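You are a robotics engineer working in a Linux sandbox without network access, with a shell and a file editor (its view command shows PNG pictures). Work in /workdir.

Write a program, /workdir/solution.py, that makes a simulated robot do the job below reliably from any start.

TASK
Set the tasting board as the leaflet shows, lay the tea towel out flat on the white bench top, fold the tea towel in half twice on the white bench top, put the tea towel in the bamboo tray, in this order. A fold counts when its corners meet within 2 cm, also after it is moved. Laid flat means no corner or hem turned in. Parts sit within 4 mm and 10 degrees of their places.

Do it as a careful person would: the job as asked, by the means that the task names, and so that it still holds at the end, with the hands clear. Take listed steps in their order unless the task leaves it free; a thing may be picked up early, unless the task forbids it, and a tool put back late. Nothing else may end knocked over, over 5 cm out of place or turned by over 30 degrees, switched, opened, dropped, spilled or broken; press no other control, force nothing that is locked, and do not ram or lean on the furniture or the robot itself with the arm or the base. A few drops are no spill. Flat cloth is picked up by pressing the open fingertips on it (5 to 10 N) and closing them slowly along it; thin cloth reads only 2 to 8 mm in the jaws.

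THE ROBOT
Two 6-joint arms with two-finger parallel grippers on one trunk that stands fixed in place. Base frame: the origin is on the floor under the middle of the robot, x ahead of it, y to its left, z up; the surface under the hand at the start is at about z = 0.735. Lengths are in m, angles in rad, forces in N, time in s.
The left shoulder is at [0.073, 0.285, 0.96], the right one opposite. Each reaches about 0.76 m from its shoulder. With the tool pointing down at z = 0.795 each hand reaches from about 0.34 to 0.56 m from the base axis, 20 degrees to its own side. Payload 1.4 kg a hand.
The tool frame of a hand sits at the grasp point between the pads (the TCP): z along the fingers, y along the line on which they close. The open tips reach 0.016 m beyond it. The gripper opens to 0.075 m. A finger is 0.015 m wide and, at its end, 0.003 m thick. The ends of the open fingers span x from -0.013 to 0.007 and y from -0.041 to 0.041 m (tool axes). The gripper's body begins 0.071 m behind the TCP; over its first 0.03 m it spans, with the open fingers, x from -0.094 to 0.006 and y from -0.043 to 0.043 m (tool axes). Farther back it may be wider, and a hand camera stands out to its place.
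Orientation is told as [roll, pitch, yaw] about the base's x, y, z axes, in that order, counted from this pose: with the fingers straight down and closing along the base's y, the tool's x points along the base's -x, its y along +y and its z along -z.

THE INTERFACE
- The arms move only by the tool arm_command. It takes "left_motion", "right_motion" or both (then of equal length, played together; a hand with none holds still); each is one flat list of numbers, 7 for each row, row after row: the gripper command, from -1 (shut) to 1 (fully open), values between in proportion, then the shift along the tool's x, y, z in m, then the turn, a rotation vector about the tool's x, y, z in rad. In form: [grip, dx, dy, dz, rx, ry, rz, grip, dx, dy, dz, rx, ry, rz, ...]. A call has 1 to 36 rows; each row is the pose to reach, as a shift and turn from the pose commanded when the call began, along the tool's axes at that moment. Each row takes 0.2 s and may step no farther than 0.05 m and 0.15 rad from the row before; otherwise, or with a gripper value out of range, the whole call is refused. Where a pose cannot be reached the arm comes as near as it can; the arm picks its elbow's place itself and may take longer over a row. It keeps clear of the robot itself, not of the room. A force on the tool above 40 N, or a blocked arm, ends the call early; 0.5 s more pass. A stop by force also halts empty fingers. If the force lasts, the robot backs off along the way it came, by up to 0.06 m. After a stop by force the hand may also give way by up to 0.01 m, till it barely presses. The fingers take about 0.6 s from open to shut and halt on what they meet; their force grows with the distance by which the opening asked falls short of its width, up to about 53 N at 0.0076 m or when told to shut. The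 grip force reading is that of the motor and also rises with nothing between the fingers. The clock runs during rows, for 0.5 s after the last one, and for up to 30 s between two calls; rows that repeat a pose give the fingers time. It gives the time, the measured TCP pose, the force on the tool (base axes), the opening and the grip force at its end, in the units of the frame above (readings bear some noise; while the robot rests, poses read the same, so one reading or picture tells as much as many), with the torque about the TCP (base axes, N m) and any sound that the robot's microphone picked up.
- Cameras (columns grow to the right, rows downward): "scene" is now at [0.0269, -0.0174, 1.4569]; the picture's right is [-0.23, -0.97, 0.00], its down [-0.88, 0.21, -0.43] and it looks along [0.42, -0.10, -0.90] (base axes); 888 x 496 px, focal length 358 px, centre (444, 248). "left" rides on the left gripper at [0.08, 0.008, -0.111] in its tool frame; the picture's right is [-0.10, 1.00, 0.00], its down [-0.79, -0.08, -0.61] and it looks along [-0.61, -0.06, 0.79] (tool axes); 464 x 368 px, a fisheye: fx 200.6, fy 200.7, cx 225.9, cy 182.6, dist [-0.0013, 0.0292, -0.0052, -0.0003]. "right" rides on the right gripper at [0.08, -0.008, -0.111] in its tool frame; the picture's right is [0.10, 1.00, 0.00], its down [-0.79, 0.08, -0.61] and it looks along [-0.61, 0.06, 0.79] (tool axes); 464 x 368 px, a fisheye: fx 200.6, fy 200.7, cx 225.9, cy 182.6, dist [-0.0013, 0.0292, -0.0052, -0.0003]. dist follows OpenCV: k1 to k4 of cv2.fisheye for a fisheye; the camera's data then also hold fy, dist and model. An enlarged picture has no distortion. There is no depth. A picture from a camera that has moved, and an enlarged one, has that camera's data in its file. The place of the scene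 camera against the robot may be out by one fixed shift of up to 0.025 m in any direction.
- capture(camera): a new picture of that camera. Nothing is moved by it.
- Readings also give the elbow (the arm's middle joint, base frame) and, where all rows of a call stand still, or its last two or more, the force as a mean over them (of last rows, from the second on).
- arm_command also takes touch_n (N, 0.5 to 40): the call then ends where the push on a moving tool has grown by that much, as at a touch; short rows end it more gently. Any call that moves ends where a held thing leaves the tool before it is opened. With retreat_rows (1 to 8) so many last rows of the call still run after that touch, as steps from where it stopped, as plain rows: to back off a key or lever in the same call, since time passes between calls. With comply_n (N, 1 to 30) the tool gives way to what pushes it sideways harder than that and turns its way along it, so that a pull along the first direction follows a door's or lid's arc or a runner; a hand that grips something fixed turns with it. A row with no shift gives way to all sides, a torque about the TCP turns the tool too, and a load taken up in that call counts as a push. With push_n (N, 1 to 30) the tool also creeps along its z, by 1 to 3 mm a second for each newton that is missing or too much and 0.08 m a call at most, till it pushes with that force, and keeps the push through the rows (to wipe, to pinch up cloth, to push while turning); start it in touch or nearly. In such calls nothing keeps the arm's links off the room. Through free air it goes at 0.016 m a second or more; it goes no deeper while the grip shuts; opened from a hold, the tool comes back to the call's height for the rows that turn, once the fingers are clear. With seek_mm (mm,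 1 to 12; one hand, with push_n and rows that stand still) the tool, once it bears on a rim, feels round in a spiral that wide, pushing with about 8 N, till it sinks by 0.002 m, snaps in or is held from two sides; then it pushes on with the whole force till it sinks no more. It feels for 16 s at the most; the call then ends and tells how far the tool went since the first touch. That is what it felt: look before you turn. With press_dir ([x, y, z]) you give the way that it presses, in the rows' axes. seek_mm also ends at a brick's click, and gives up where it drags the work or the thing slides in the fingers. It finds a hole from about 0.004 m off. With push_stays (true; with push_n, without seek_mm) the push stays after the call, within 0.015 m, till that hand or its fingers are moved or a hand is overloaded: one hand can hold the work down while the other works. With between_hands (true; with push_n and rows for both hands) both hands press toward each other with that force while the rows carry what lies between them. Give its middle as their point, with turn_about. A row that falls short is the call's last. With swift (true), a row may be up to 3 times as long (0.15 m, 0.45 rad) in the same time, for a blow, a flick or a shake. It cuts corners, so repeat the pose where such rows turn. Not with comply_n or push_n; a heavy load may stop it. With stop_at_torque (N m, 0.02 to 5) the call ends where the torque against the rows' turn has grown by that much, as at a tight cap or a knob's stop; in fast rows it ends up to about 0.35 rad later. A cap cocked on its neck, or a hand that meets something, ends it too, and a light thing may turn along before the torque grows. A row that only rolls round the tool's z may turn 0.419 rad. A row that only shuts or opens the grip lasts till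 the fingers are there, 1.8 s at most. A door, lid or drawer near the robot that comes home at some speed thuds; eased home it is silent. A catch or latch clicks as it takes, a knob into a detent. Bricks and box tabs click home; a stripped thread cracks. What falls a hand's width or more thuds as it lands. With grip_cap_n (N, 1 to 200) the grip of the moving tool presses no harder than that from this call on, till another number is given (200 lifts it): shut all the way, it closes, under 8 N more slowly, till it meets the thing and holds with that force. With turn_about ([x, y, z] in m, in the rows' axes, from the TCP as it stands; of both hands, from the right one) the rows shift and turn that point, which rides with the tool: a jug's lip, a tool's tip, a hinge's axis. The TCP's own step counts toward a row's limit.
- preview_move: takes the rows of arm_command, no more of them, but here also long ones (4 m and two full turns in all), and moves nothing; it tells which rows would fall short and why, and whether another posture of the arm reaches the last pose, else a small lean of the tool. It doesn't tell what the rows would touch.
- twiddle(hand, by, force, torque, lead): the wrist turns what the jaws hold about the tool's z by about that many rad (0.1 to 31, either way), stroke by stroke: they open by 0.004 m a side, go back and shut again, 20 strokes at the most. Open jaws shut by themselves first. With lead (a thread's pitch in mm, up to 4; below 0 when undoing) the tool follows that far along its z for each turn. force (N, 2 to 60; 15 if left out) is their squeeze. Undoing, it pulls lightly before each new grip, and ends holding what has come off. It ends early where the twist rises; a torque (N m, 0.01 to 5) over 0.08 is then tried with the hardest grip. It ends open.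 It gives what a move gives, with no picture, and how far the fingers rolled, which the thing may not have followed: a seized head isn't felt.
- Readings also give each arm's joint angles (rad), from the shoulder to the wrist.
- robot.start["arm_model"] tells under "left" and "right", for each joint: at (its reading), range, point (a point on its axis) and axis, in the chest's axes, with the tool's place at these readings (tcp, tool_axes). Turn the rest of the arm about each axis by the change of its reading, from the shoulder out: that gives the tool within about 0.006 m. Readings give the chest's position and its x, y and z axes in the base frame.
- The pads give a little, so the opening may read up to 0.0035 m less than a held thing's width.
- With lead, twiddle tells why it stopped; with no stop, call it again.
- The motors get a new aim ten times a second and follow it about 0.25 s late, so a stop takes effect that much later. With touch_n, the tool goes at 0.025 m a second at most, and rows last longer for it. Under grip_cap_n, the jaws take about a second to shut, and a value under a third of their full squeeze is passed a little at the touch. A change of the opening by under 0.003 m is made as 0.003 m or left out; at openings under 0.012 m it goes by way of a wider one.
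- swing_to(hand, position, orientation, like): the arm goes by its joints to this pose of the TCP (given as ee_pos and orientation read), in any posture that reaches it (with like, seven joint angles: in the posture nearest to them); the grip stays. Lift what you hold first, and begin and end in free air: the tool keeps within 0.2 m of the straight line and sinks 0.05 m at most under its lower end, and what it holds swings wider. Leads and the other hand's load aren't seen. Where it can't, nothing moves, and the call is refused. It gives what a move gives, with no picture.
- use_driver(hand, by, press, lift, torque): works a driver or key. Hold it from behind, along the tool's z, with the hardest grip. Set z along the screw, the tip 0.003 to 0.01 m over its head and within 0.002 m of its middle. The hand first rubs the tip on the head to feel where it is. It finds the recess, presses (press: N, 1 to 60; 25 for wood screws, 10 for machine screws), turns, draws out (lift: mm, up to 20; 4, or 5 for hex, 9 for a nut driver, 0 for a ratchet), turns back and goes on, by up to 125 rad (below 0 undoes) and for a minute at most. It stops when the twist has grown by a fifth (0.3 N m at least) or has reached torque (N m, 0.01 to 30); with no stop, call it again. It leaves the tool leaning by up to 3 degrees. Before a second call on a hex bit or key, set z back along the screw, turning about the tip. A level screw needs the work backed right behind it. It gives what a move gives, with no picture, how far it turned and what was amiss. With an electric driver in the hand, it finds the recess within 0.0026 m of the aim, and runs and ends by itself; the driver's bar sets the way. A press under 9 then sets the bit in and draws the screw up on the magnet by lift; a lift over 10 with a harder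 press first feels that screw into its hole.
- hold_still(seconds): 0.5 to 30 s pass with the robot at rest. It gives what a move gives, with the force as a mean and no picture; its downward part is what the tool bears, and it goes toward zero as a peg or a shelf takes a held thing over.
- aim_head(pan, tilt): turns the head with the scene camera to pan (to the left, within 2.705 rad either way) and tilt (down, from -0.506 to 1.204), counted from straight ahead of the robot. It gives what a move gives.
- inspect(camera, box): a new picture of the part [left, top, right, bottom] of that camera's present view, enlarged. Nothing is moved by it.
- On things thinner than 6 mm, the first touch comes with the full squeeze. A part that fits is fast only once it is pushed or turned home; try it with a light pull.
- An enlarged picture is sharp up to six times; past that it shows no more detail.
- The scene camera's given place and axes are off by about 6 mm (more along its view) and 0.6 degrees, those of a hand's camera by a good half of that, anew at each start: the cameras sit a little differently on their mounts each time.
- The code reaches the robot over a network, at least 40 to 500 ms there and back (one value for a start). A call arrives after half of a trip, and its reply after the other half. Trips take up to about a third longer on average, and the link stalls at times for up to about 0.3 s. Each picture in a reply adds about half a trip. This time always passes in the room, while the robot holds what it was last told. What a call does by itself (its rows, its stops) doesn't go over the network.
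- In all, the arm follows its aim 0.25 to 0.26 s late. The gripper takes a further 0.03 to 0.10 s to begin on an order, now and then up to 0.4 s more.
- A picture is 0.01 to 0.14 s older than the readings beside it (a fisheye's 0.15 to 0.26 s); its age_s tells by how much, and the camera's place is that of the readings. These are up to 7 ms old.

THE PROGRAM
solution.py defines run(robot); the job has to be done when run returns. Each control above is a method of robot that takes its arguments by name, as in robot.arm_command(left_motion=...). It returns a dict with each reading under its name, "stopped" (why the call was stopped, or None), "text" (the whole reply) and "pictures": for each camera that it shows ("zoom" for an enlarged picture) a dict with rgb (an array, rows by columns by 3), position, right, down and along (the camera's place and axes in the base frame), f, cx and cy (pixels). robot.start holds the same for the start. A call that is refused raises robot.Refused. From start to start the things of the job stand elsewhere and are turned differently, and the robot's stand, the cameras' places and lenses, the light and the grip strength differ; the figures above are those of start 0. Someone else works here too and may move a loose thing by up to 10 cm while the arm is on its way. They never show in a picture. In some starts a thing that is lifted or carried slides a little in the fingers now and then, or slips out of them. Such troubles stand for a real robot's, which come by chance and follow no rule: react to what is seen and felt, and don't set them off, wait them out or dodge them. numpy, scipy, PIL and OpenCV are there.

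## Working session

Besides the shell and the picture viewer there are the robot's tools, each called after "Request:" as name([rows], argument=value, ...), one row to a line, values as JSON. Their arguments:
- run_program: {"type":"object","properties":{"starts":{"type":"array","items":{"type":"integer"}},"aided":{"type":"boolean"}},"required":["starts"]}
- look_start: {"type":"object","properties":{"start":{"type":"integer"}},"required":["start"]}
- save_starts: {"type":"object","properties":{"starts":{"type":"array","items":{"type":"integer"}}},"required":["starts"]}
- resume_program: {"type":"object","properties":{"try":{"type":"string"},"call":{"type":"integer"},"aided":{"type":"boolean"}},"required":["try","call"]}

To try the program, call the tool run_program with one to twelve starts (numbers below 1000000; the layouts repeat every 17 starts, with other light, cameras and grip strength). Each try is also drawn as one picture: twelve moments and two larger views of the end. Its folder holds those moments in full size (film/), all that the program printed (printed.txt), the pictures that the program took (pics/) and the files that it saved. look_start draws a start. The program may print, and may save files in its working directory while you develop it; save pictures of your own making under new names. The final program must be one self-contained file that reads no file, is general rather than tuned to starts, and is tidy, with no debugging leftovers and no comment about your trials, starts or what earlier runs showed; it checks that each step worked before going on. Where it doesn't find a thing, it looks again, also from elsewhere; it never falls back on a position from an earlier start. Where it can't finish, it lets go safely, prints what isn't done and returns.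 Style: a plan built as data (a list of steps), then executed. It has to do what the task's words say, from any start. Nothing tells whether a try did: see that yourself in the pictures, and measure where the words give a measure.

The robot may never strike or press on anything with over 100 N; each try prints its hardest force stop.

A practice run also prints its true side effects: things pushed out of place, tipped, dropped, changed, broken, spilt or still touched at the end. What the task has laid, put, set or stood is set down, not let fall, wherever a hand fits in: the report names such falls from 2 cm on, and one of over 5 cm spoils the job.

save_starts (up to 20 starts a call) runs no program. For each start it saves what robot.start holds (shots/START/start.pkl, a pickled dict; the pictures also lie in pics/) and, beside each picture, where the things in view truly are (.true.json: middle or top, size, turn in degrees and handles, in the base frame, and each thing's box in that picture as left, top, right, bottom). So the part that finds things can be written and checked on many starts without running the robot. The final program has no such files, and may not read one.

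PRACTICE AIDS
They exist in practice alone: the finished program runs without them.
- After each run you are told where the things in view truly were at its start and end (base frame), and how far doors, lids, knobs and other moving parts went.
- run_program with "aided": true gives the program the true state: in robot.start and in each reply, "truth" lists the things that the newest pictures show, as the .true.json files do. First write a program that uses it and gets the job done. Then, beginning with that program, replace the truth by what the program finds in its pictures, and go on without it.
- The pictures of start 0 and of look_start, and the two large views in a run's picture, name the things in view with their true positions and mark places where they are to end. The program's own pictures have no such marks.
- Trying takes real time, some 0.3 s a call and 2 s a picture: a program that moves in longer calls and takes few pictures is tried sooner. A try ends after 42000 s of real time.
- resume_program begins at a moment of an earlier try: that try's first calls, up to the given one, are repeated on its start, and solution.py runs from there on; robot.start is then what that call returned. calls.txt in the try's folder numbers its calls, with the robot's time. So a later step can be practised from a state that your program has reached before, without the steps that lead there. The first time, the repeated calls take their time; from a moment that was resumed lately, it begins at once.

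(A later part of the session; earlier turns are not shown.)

```bash
cd /workdir; wc -l src/*.py; cat src/b_arm.py
```

```text
   112 src/a_base.py
   288 src/b_arm.py
   267 src/c_view.py
   106 src/d_space.py
   117 src/d_things.py
   182 src/e_find.py
   222 src/f_world.py
   285 src/g_tea.py
   166 src/h_cloth.py
   288 src/i_hands.py
   244 src/j_towel.py
   215 src/k_folds.py
    76 src/z_plan.py
  2568 total
# ---------------------------------------------------------------- the arms

SIDES = {"left": 1.0, "right": -1.0}
OTHER = {"left": "right", "right": "left"}
JOINT_LOW = np.array([-2.583, -1.536, 0.035, -1.536, 0.035, -2.059])
JOINT_HIGH = np.array([3.019, 2.059, 3.054, 1.536, 3.107, 2.059])
JOINT_STIFFNESS = np.array([80.0, 80.0, 80.0, 10.0, 10.0, 10.0])
JOINT_DRAG = np.array([0.004, 0.013, 0.011, 0.007, 0.006, 0.006])  # how far friction holds a joint back
UPPER_ARM, FOREARM, FOREARM_BEND = 0.264, math.hypot(0.06, 0.245), math.atan2(0.06, 0.245)
FULL_OPENING, TIP = 0.075, 0.016
# Balls (x, y, z, radius) in the tool's axes that the robot keeps off its own body.
HULL = np.array([[0.083, 0, -0.135, 0.019], [-0.011, 0.039, -0.045, 0.03], [-0.011, -0.039, -0.045, 0.03],
                 [-0.07, 0.017, -0.079, 0.05], [-0.07, -0.017, -0.079, 0.05], [-0.044, 0, -0.168, 0.059]])


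def shoulder(hand):
    return np.array([0.06, 0.3 * SIDES[hand], 0.96])


def joints_for(hand, pose):
    """The elbow-up joint angles for a pose of the tool; out of reach, those of the stretched arm."""
    side, x, z = SIDES[hand], pose.R[:, 0], pose.R[:, 2]
    wrist = pose.p - 0.1664 * z - 0.044 * x - shoulder(hand)
    swing = bearing(wrist)
    c, s = math.cos(swing), math.sin(swing)
    pitch = math.atan2(z[0] * c + z[1] * s, z[2]) % (2 * math.pi)
    out = wrist[0] * c + wrist[1] * s - 0.074 * math.sin(pitch) - 0.02
    up = wrist[2] - 0.074 * math.cos(pitch)
    cosine = (out * out + up * up - UPPER_ARM ** 2 - FOREARM ** 2) / (2 * UPPER_ARM * FOREARM)
    bend = math.acos(min(max(cosine, -1), 1))
    lift = math.atan2(out, up) - math.atan2(FOREARM * math.sin(bend), UPPER_ARM + FOREARM * math.cos(bend))
    elbow = bend + FOREARM_BEND
    axis = np.array([c * math.cos(pitch), s * math.cos(pitch), -math.sin(pitch)])
    return np.array([-side * swing, lift, elbow, wrap(pitch - lift - elbow),
                     math.acos(min(max(side * (z[0] * s - z[1] * c), -1), 1)),
                     side * math.atan2(axis @ pose.R[:, 1], axis @ x)])


def slack(hand, pose):
    """How easily an arm takes a pose: 0 at the end of its reach or of a joint's range, 1 and more with ease."""
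    q = joints_for(hand, pose)
    spare = (UPPER_ARM + FOREARM) * (1 - math.cos((q[2] - FOREARM_BEND) / 2))
    return min((q - JOINT_LOW).min() / 0.2, (JOINT_HIGH - q).min() / 0.2, (spare - 0.004) / 0.03)


def body_gap(hand, pose):
    """How far a hand is from where the robot would stop it short of its base or the arm's mount."""
    points = pose(HULL[:, :3])
    outside = np.abs(points - [0, 0, 0.5]) - [0.16, 0.43, 0.372]
    base = norm(np.maximum(outside, 0)) + np.minimum(outside.max(-1), 0)
    mount = np.hypot(norm((points - shoulder(hand))[:, :2]), np.maximum(points[:, 2] - 1.0, 0)) - 0.059
    return (np.minimum(base, mount) - HULL[:, 3]).min()


def arm_at(hand, q):
    """The tool's pose, the joints' places and the joints' axes at these angles."""
    s = SIDES[hand]
    points = np.array([[0.06, 0.3 * s, 0.92], [0.08, 0.3 * s, 0.96], [0.08, 0.3 * s, 1.224], [0.02, 0.3 * s, 1.469],
                       [0.02, 0.3 * s, 1.543], [0.02, 0.3 * s, 1.543], [0.064, 0.1336 * s, 1.543]])
    axes = np.array([[0, 0, -s], [0, 1, 0], [0, 1, 0], [0, 1, 0], [-s, 0, 0], [0, 1, 0]])
    R = np.array([[1, 0, 0], [0, 0, -s], [0, s, 0]])
    for j in range(6):
        turn = rot(axes[j] * q[j])
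        points[j + 1:] = (points[j + 1:] - points[j]) @ turn.T + points[j]
        axes[j + 1:] = axes[j + 1:] @ turn.T
        R = turn @ R
    return Pose(points[6], R), points[:6], axes


def wrist_axes(hand, pose):
    """The directions about which the wrist's three joints turn the tool."""
    z = pose.R[:, 2]
    pitch = at(across(heading(bearing(pose([-0.044, 0, -0.1664]) - shoulder(hand)))), 0)
    return np.array([pitch, unit(np.cross(pitch, z)), z])


def wind_up(hand, q, force):
    """The joints' extra lead that makes the tool press with this force."""
    tool, points, axes = arm_at(hand, q)
    return np.cross(axes, tool.p - points) @ force / JOINT_STIFFNESS


def rows_between(a, b, pace, turn):
    return max(1, math.ceil(norm(b.p - a.p) / pace), math.ceil(norm(rotvec(a.R.T @ b.R)) / turn))


class Stopped(Trouble):
    """The robot ended a move early."""


class Rig:
    """The robot, with moves that make up for the friction in its soft joints and for its readings' errors.

    Poses are as the scene camera has the room; readings and aims are as the robot has them."""

    def __init__(self, robot):
        self.robot = robot
        self.state = dict(robot.start)
        self.aim = {hand: self.reading(hand) for hand in SIDES}
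        self.opening = {hand: self.width(hand) for hand in SIDES}
        self.drag = {hand: np.zeros(6) for hand in SIDES}
        self.offset = {hand: np.zeros(3) for hand in SIDES}
        self.twist = {hand: np.zeros(3) for hand in SIDES}
        self.friction = {hand: JOINT_DRAG for hand in SIDES}
        self.unsure = set()  # the hands whose aims the robot may have changed
        self.camera_shift = {camera: np.zeros(3) for camera in ("scene", *SIDES)}

    def call(self, tool, **arguments):
        try:
            reply = getattr(self.robot, tool)(**arguments)
        except self.robot.Refused as refusal:
            raise Trouble(f"{tool} was refused: {refusal}") from None
        self.state.update(reply)
        return reply

    def reading(self, hand):
        turn = Rotation.from_euler("xyz", self.state[hand + "_orientation"]).as_matrix()
        return Pose(np.array(self.state[hand + "_ee_pos"], float), turn @ TOOL_DOWN)

    def wrist_error(self, hand, reading):
        return rot(self.twist[hand] @ wrist_axes(hand, reading))

    def pose(self, hand):
        reading = self.reading(hand)
        return Pose(reading.p + self.offset[hand], self.wrist_error(hand, reading) @ reading.R)

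    def as_read(self, hand, pose):
        reading = pose
        for _ in range(2):
            reading = Pose(pose.p - self.offset[hand], self.wrist_error(hand, reading).T @ pose.R)
        return reading

    def slack(self, hand, pose):
        pose = self.as_read(hand, pose)
        return min(slack(hand, pose), (body_gap(hand, pose) - 0.012) / 0.015)

    def can_go(self, routes):
        """Whether the robot would take the hands through these poses together."""
        legs, motions = max(map(len, routes.values())), {}
        for hand, way in routes.items():
            poses = [way[min(leg, len(way) - 1)] for leg in np.unique(np.linspace(0, legs - 1, 36).round().astype(int))]
            steps = [self.aim[hand].inverse() @ self.as_read(hand, pose) for pose in poses]
            motions[hand + "_motion"] = floats(v for step in steps for v in (0.0, *step.p, *rotvec(step.R)))
        try:
            text = self.robot.preview_move(**motions)["text"]
            dbg("PREVIEW", text[:300] if "fall short" in text else "ok")
            return "fall short" not in text
        except self.robot.Refused:
            return True

    def width(self, hand):
        return self.state[hand + "_gripper_width"]

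    def elbow_up(self, hand):
        """Whether the arm stands in the posture that the moves here reckon with."""
        angles = np.delete(self.state[hand + "_joint angles"], 2)
        return np.abs(angles - joints_for(hand, self.reading(hand))).max() < 0.15

    def lead(self, hand):
        return joints_for(hand, self.aim[hand]) - joints_for(hand, self.reading(hand))

    def view(self, camera, picture, white=None):
        view = View(picture, white, self.camera_shift[camera])
        if camera in SIDES:
            view.pose = self.pose(camera) @ self.reading(camera).inverse() @ view.pose
        return view

    def look(self, camera):
        if camera in SIDES:
            self.call("hold_still", seconds=0.5)
        return self.view(camera, self.call("capture", camera=camera)["pictures"][camera])

    def zoom(self, camera, view, points):
        reply = self.call("inspect", camera=camera, box=view.box_round(points))
        return self.view(camera, reply["pictures"]["zoom"], view.white)

    def shift_camera(self, camera, views, by):
        """Corrects a camera's given place, for these views and from now on."""
        self.camera_shift[camera] = self.camera_shift[camera] + views[0].pose.R.T @ by
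        for view in views:
            view.pose = view.pose.shifted(by)

    def register(self, hand, views, seen, known):
        """Corrects a hand's pose and its camera's views so that a thing seen by it is where it is known to be."""
        change = known @ seen.inverse()
        tool, reading = change @ self.pose(hand), self.reading(hand)
        self.offset[hand] = tool.p - reading.p
        self.twist[hand] = np.linalg.solve(wrist_axes(hand, reading).T, rotvec(tool.R @ reading.R.T))
        for view in views:
            view.pose = change @ view.pose

    def swing(self, hand, pose):
        pose = self.as_read(hand, pose)
        angles = Rotation.from_matrix(pose.R @ TOOL_DOWN).as_euler("xyz")
        like = np.insert(joints_for(hand, pose), 2, 0.0)
        reply = self.call("swing_to", hand=hand, position=floats(pose.p), orientation=floats(angles), like=floats(like))
        self.aim[hand] = self.reading(hand) if reply["stopped"] else pose
        self.drag[hand] = np.clip(self.lead(hand), -JOINT_DRAG, JOINT_DRAG)
        if reply["stopped"]:
            raise Stopped(reply["stopped"])
        self.unsure.discard(hand)

    def play(self, rows, **options):
        """Sends rows of (aim, opening) to one hand or both."""
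        for first in range(0, len(next(iter(rows.values()))), 36):
            part = {hand: rows[hand][first:first + 36] for hand in rows}
            motions = {}
            for hand in rows:
                steps = [(self.aim[hand].inverse() @ aim, opening) for aim, opening in part[hand]]
                motions[hand + "_motion"] = floats(
                    v for step, opening in steps
                    for v in (np.clip(2 * opening / FULL_OPENING - 1, -1, 1), *step.p, *rotvec(step.R)))
            reply = self.call("arm_command", **motions, **options)
            short = [hand for hand in rows if f"{hand} hand out of reach" in reply["text"]]
            for hand in rows:
                self.aim[hand], self.opening[hand] = part[hand][-1]
                if reply["stopped"] or hand in short:
                    self.aim[hand] = self.reading(hand)
            if reply["stopped"] or short:
                self.unsure.update(rows)
                raise Stopped(reply["stopped"] or f"the {short[0]} hand's way is out of reach")

    def move(self, routes, opening=None, pace=0.03, turn=0.11, press=0.0, then_press=0.0):
        """Takes hands from where they are through poses; they may press down all the way, or at its end.

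        The pace, in m a row, may be given for each leg."""
        legs = range(max(map(len, routes.values())))
        paces = np.broadcast_to(pace, len(legs))
        routes = {hand: [self.reading(hand)] + [self.as_read(hand, way[min(leg, len(way) - 1)]) for leg in legs]
                  for hand, way in routes.items()}
        counts = [max(rows_between(*way[leg:leg + 2], paces[leg], turn) for way in routes.values()) for leg in legs]
        rows = {}
        for hand, way in routes.items():
            poses = [way[leg].toward(way[leg + 1], (k + 1) / counts[leg]) for leg in legs for k in range(counts[leg])]
            q, drag, aims = joints_for(hand, way[0]), self.drag[hand], []
            for pose in poses:
                last, q = q, joints_for(hand, pose)
                drag = np.clip(drag + 8 * (q - last), -JOINT_DRAG, JOINT_DRAG)
                aims.append(self.ahead(hand, pose, drag + wind_up(hand, q, -press * UP) if press else drag))
            if then_press:
                aims.append(self.ahead(hand, poses[-1], drag + wind_up(hand, q, -then_press * UP)))
            self.drag[hand] = drag
            goal = self.opening[hand] if opening is None else opening
            rows[hand] = list(zip(aims, np.linspace(self.opening[hand], goal, len(aims) + 1)[1:]))
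        swift = bool(paces.max() > 0.05)
        self.play(self.spaced(rows, swift), **({"swift": True} if swift else {}))

    @staticmethod
    def ahead(hand, pose, lead):
        """The aim that lies ahead of a pose by these joint angles."""
        q = joints_for(hand, pose)
        return arm_at(hand, q + lead)[0] @ (arm_at(hand, q)[0].inverse() @ pose)

    def spaced(self, rows, swift=False):
        """The rows, with more put in where a step would be too long."""
        result, last = {hand: [] for hand in rows}, {hand: self.aim[hand] for hand in rows}
        longest = np.array([0.049, 0.148]) * (3 if swift else 1)
        for row in zip(*rows.values()):
            count = max(rows_between(last[hand], aim, *longest) for hand, (aim, _) in zip(rows, row))
            for hand, (aim, opening) in zip(rows, row):
                result[hand] += [(last[hand].toward(aim, (k + 1) / count), opening) for k in range(count)]
                last[hand] = aim
        return result

    def settle(self, hand, pose, sink=False, press=0.0):
        """Backs a hand off and brings it down onto a pose close by; with sink, it only goes on down, and may press.

        Each joint turns the same way every time, so that its friction and play repeat."""
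        pose = self.as_read(hand, pose)
        rise = joints_for(hand, pose.shifted(0.007 * UP)) - joints_for(hand, pose)
        way = np.where(rise < -1e-5, -1.0, 1.0)
        lead, back = -way * self.friction[hand], rise + 0.006 * way
        if sink:
            aims = [self.ahead(hand, self.reading(hand).toward(pose, share), lead) for share in (0.25, 0.5, 0.75, 1)]
            if press:
                aims.append(self.ahead(hand, pose, lead + wind_up(hand, joints_for(hand, pose), -press * UP)))
        else:
            leads = [back + 1.5 * way * JOINT_DRAG] * 2 + [lead + share * back for share in (1, 0.6, 0.3, 0)]
            aims = [self.ahead(hand, pose, each) for each in leads]
        self.play(self.spaced({hand: [(aim, self.opening[hand]) for aim in aims]}))
        self.drag[hand] = -way * JOINT_DRAG
        if not sink:
            felt = np.clip(-way * self.lead(hand), -0.03, 0.045)
            self.friction[hand] = 0.35 * self.friction[hand] + 0.65 * felt

    def grip(self, hands, opening, rows=1, **options):
        self.play({hand: [(self.aim[hand], w) for w in np.linspace(self.opening[hand], opening, rows + 1)[1:]]
                   for hand in hands}, **options)
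```

```bash
cd /workdir; cat src/i_hands.py
```

```text
# ---------------------------------------------------------------- holding cloth

LAYER = 0.0018  # what a pinched layer reads in the jaws
BACK = 0.006  # how far a pinch goes back inward as it is set down
SLIP = 1.15  # how much farther the fingers turn than the towel that they press on
HOLDING_BALLS = hand_balls(0.02)

# A place to pinch: the spot between the open fingertips, the way from the inner finger to the outer one, the opening,
# what a turn from the best way costs, and how much farther inward the hand stands when it is shut.
Nip = namedtuple("Nip", "spot way opening cost slide", defaults=(0.0, 0.0))
Pinch = namedtuple("Pinch", "ease nip tool")


def tips_at(point, R):
    """The tool's pose with the lowest edge of its fingertips at a point."""
    return Pose(np.asarray(point, float) - tips_of(Pose(np.zeros(3), R)), R)


def tips_of(pose):
    return pose([0.0065 * np.clip(-4 * pose.R[2, 0], -1, 1), 0, TIP])


def when_shut(nip, tool):
    return tool.shifted(at(-nip.slide * nip.way, 0))


def pinch_options(job, room, hand, nips):
    """The ways for a hand to pinch at one of these nips, the best first."""
    balls, options = hand_balls(nips[0].opening), []
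    for nip, half, lean in itertools.product(nips, (0, np.pi), (*LEANS, 0.72, 0.8)):
        yaw = wrap(bearing(nip.way) + np.pi / 2 + half)
        tool = tips_at(at(nip.spot, BENCH_Z + 0.001), tool_axes(yaw, lean))
        reach = min(job.rig.slack(hand, tool), job.rig.slack(hand, when_shut(nip, tool)) if nip.slide else np.inf)
        reach = min(reach, job.rig.slack(hand, tool.shifted(0.05 * UP)) + 0.15) / 0.6 if reach > 0 else 0.0
        clear = room.gap(tool, balls) / 0.012 if reach > 0 else 0.0
        if clear > 0.1:
            cost = 0.4 * lean ** 2 + nip.cost + 0.12 * abs(wrap(yaw - facing_out(hand, nip.spot)))
            cost += sum(0.3 for who, tried in job.failed
                        if who == hand and norm(tried.p - tool.p) < 0.015 and norm(rotvec(tried.R.T @ tool.R)) < 0.2)
            options.append(Pinch(min(reach, clear, 1.0) - cost, nip, tool))
    return sorted(options, key=lambda option: -option.ease)


def plan_pinches(job, nips, tray_open=False):
    """The best pinches among these nips (by hand) that leave the arms room for each other; None if there are none."""
    if not all(nips.values()):
        return None
    room, balls = Room(job.blocks(tray_open=tray_open)), hand_balls(0.05)
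    options = [pinch_options(job, room, hand, each)[:24] for hand, each in nips.items()]
    best = (-np.inf, None)
    for choice in sorted(itertools.product(*options), key=lambda pinches: -sum(each.ease for each in pinches)):
        ease, pinches = sum(each.ease for each in choice), dict(zip(nips, choice))
        if ease <= best[0]:
            break
        gap = 1.0 if len(choice) == 1 else min(
            arms_gap({hand: each.tool for hand, each in pinches.items()}, balls),
            arms_gap({hand: when_shut(each.nip, each.tool) for hand, each in pinches.items()}, HOLDING_BALLS))
        if gap > 0.004:
            best = max(best, (ease - 15 * max(0.03 - gap, 0), pinches), key=lambda option: option[0])
    return best[1]


def ease_of(pinches):
    return min(each.ease for each in pinches.values()) if pinches else -9.0


def can_pinch(job, pinches):
    """Whether the robot would bring the hands to these pinches and let them press."""
    return job.rig.can_go({hand: job.way_to(hand, each.tool) + [each.tool.shifted(by * UP) for by in (0.04, 0.0, -0.02)]
                           for hand, each in pinches.items()})


def checked_pinches(job, nips):
    """The best pinches among these nips that the robot would make; None if there are none."""
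    for _ in range(4):
        pinches = plan_pinches(job, nips)
        if not pinches or can_pinch(job, pinches):
            return pinches
        alone = [hand for hand, each in pinches.items() if not can_pinch(job, {hand: each})]
        job.failed += [(hand, pinches[hand].tool) for hand in alone or pinches]
    return None


def sight_cloth(job, hand, cloth, spot, reach, shift):
    """Sets a hand right by the towel's outline round a spot, as both cameras see it."""
    view, edge, known = job.hand_view(hand), cloth.edge_near(spot, reach), upright(at(spot, cloth.chart.z))
    hidden = job.finger_mask(hand, view) + opened((view.light < 0.3) & ~is_cloth(view), 2)
    fit = fit_pose([view], lambda eye, _: [edge], known, [*shift, 0.004, 0.004, 0.015], [0.014, 0.009, 0.005, 0.003],
                   [hidden], near=0.002)
    dbg("cloth seen", hand, (fit.pose.p - known.p) * 1e3, np.degrees(rotvec(fit.pose.R)), fit.share)
    if fit.share > 0.45:
        job.rig.register(hand, [view], fit.pose, known)


def tune(job, hand):
    """Has a hand look at the tray or the board, unless it has been set right by one of them."""
    if hand in job.sighted:
        return
    slab = min((slab for slab in (job.tray, job.board) if slab), key=lambda s: norm((s.p - shoulder(hand))[:2]))
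    yaw = facing_out(hand, slab.p)
    pose = Pose(at(slab.p[:2] - 0.06 * heading(yaw), 0.87), tool_axes(yaw, 0.1))
    job.come_to({hand: drawn_in(job.rig, hand, pose, 0.4)}, 0.05)
    view = job.hand_view(hand)
    if slab is job.tray:
        job.sight_tray(hand, view)
    else:
        job.sight_board(hand, view, job.on_board())


def push_on(rig, ways, **options):
    """Moves hands through poses, going on where the robot stops because cloth has left the fingers."""
    for _ in range(4):
        try:
            return rig.move(ways, **options)
        except Stopped as stop:
            if "left the" not in str(stop):
                raise
        hand, way = next(iter(ways.items()))
        passed = np.argmin([norm(pose.p - rig.pose(hand).p) for pose in way])
        ways = {hand: way[min(passed + 1, len(way) - 1):] for hand, way in ways.items()}
        options["pace"] = np.min(options.get("pace", 0.03))
    raise Trouble("the cloth keeps catching on the fingers")


def sweep(rig, shifts, opening, rows):
    """Opens or shuts fingers that press on the cloth while the hands shift along it."""
    starts, done = {hand: (rig.reading(hand), rig.lead(hand), rig.opening[hand]) for hand in shifts}, 0
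    for _ in range(4):
        try:
            return rig.play(rig.spaced({
                hand: [(rig.ahead(hand, pose.shifted(share * at(shifts[hand], 0)), lead), width + share * (opening - width))
                       for share in np.arange(done + 1, rows + 1) / rows] for hand, (pose, lead, width) in starts.items()}))
        except Stopped as stop:
            if "left the" not in str(stop):
                raise
        share = min((rig.width(hand) - width) / (opening - width or 1.0) for hand, (_, _, width) in starts.items())
        done = int(np.clip(share * rows, done, rows - 1))
    raise Trouble("the cloth keeps catching on the fingers")


def press_on(job, cloth, pinches, force, within, layers=1, reach=0.2):
    """Sets the fingertips down on the towel by eye, within so much of their spots, and presses."""
    rig = job.rig
    opening = max(each.nip.opening for each in pinches.values())
    job.come_to({hand: drawn_in(rig, hand, each.tool.shifted(0.035 * UP), 0.05) for hand, each in pinches.items()}, opening)
    for hand, each in pinches.items():
        sight_cloth(job, hand, cloth, each.nip.spot, reach, [0.007, 0.007, 0.003])
    push_on(rig, {hand: [each.tool.shifted(0.018 * UP)] for hand, each in pinches.items()}, pace=0.012)
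    for hand, each in pinches.items():
        spot, tool, bias = each.nip.spot, each.tool.shifted(0.001 * (layers - 1) * UP), np.zeros(3)
        for _ in range(3):
            for _ in range(4):
                rig.settle(hand, tool.shifted(bias + (0.006 + 0.002 * layers) * UP))
                sight_cloth(job, hand, cloth, spot, reach, [0.005, 0.005, 0.002])
                dbg("hover", hand, (rig.pose(hand).p - tool.p - bias) * 1e3)
                if norm((rig.pose(hand).p - tool.p - bias)[:2]) < within:
                    break
            rig.settle(hand, rig.pose(hand).at_height(tool.p[2]), sink=True, press=force)
            sunk = tool.p[2] - rig.pose(hand).p[2]
            if rig.state[hand + "_contact_force"][2] > 4:
                rig.offset[hand] = rig.offset[hand] + sunk * UP
            sight_cloth(job, hand, cloth, spot, reach, [0.005, 0.005, 0.0005])
            miss = at(rig.pose(hand).p - tool.p, 0)
            dbg("pressed", hand, sunk * 1e3, (rig.pose(hand).p - tool.p) * 1e3, rig.state[hand + "_contact_force"])
            if abs(miss[:2] @ each.nip.way) < 1.2 * within and norm(miss) < 2 * within:
                break
            bias = bias - 0.5 * miss
    dbg("TRUE", "pressed")


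def pinch(job, cloth, pinches, force, within, layers=1, reach=0.2):
    """Presses the open fingertips on the towel, shuts them along it and lifts them a little."""
    rig = job.rig
    job.failed += [(hand, each.tool) for hand, each in pinches.items()]
    press_on(job, cloth, pinches, force, within, layers, reach)
    sweep(rig, {hand: -each.nip.slide * each.nip.way for hand, each in pinches.items()}, 0.0, 12)
    rig.grip(pinches, 0.0, rows=2, grip_cap_n=200)
    dbg("TRUE", "shut")
    haul(job, {hand: [rig.pose(hand).shifted(0.015 * UP)] for hand in pinches}, pace=0.008)
    dbg("TRUE", "lifted")
    del job.failed[-len(pinches):]


def haul(job, ways, **options):
    """Moves hands that hold the towel, and checks that they still do."""
    push_on(job.rig, ways, **options)
    if min(job.rig.width(hand) for hand in ways) < 0.35 * LAYER:
        raise Trouble("the fingers don't hold the towel")


HOLDING_TRIALS = sorted((abs(tilt) + 2 * abs(turn), tilt, turn)
                        for tilt in np.arange(-4, 12) * 0.12 for turn in np.arange(-5, 6) * 0.25)


def holding_at(job, room, hand, point, R, limit=np.inf):
    """The strain and the pose of a hand with its fingertips at a point and axes as like R as the arm can have them."""
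    axis, best = -at(across(heading(facing_out(hand, point))), 0), (limit, None)
    for cost, tilt, turn in HOLDING_TRIALS:
        if cost >= best[0]:
            break
        pose = tips_at(point, rot(axis * tilt) @ rot(UP * turn) @ R)
        cost += 3 * max(0.5 - job.rig.slack(hand, pose), 0)
        if cost < best[0]:
            low = (pose(HOLDING_BALLS[:, :3])[:, 2] - HOLDING_BALLS[:, 3])[HOLDING_BALLS[:, 2] < -0.04].min()
            cost += 150 * (max(0.012 - room.gap(pose, HOLDING_BALLS), 0) + max(BENCH_Z + 0.014 - low, 0))
            best = min(best, (cost, pose), key=lambda option: option[0])
    return best


def along(job, points, axes):
    """Ways (by hand) for fingertips that go through points, with axes like these."""
    room = Room(job.blocks(tray_open=True))
    return {hand: [holding_at(job, room, hand, point, axes[hand])[1] for point in points[hand]] for hand in points}


def release(job, slides, opening):
    """Opens the fingers as they slide on, and lifts them clear."""
    rig = job.rig
    push_on(rig, {hand: [rig.pose(hand).shifted(at(slide, 0))] for hand, slide in slides.items()}, opening=opening, pace=0.008)
    rig.grip(slides, opening, rows=2)
    dbg("TRUE", "opened")
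    lift_off(job, slides)


def lift_off(job, hands):
    rig = job.rig
    up = {hand: job.over(hand, rig.pose(hand), rig.pose(hand).p[2] + 0.05, 0.02) for hand in hands}
    push_on(rig, {hand: [up[hand], aside] for hand, aside in job.parted(up).items()}, pace=0.015)


def smooth_out(job, outward, opening, onward):
    """Undoes the pinches: presses them on the bench and opens the fingers as they stroke outward and draw the towel on."""
    rig = job.rig
    down = {hand: rig.pose(hand).shifted(at(-BACK * way, BENCH_Z + 0.001 - tips_of(rig.pose(hand))[2]))
            for hand, way in outward.items()}
    rig.move({hand: [pose] for hand, pose in down.items()}, pace=0.007, then_press=5.0)
    dbg("TRUE", "down", [job.hand_view(hand) and 0 for hand in outward])
    room, balls = Room(job.blocks(tray_open=True)), hand_balls(opening)
    shifts = {hand: np.linspace((opening / 2 + BACK + 0.004) * way + onward, 0, 12) for hand, way in outward.items()}
    sweep(rig, {hand: next((by for by in each if room.gap(rig.pose(hand).shifted(at(by, 0)), balls) > 0.004), each[-1])
                for hand, each in shifts.items()}, opening, 8)
    dbg("TRUE", "opened")
    lift_off(job, outward)


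def upper_side(pose):
    """The way from the lower finger of a tilted hand to the upper one."""
    return pose.R[:, 1] * np.clip(pose.R[2, 1] / 0.2, -1, 1)


def slip_out(job, hands, steps, opening):
    """Lifts the upper finger of tilted hands off the towel and draws the lower one out from under it, by these steps."""
    rig = job.rig
    push_on(rig, {hand: [rig.pose(hand).shifted(upper_side(rig.pose(hand)) * opening / 2)] for hand in hands},
            opening=opening, pace=0.004)
    rig.grip(hands, opening, rows=3)
    dbg("TRUE", "opened")
    poses = {hand: rig.pose(hand) for hand in hands}
    push_on(rig, along(job, {hand: tips_of(pose) + np.array(steps) for hand, pose in poses.items()},
                       {hand: pose.R for hand, pose in poses.items()}), pace=0.01)
    dbg("TRUE", "out")
    lift_off(job, hands)


def slide_towel(job, cloth, layers, moves):
    """Presses the open fingertips on the towel's middle and slides it by the easiest of these turns and goals."""
    rig, room, balls, box = job.rig, Room(job.blocks(tray_open=True)), hand_balls(FULL_OPENING), cloth.box()
    middle, long = cloth.middle, np.argmax(sides_of(box))
    if cloth.depth_at(middle) < 0.03:
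        middle = cloth.inset(middle, min(0.03, 0.9 * cloth.depth.max()))
    nips = [Nip(middle, heading(bearing(box[long - 3] - box[long]) + angle), FULL_OPENING, 0.3 * abs(angle))
            for angle in np.arange(-1, 3) * np.pi / 4]
    options = []
    for hand in SIDES:
        for each, (turn, goal) in itertools.product(pinch_options(job, room, hand, nips), moves):
            way = [upright(at(middle + share * (goal - cloth.middle), 0), share * SLIP * turn) @ each.tool.shifted(at(-middle, 0))
                   for share in (0.25, 0.5, 0.75, 1.0)]
            ease = min(min(rig.slack(hand, pose) / 0.6, room.gap(pose, balls) / 0.012) for pose in way)
            options.append((min(ease, 1.0) + each.ease if ease > 0 else -np.inf, hand, each, way, turn))
    ease, hand, each, way, turn = max(options, key=lambda option: option[0], default=[-np.inf] * 5)
    if ease == -np.inf:
        raise Trouble("the towel's middle is out of reach")
    dbg("slide", hand, ease, turn, middle, way[-1].p, tool_yaw(each.tool))
    press_on(job, cloth, {hand: each}, 7.0, 0.012, layers)
    push_on(rig, {hand: [pose.at_height(rig.pose(hand).p[2]) for pose in way]}, pace=0.01, turn=0.08, press=7.0)
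    dbg("TRUE", "slid", rig.state[hand + "_contact_force"])
    lift_off(job, [hand])
    job.folds = [heading(bearing(way) + turn) for way in job.folds]
```

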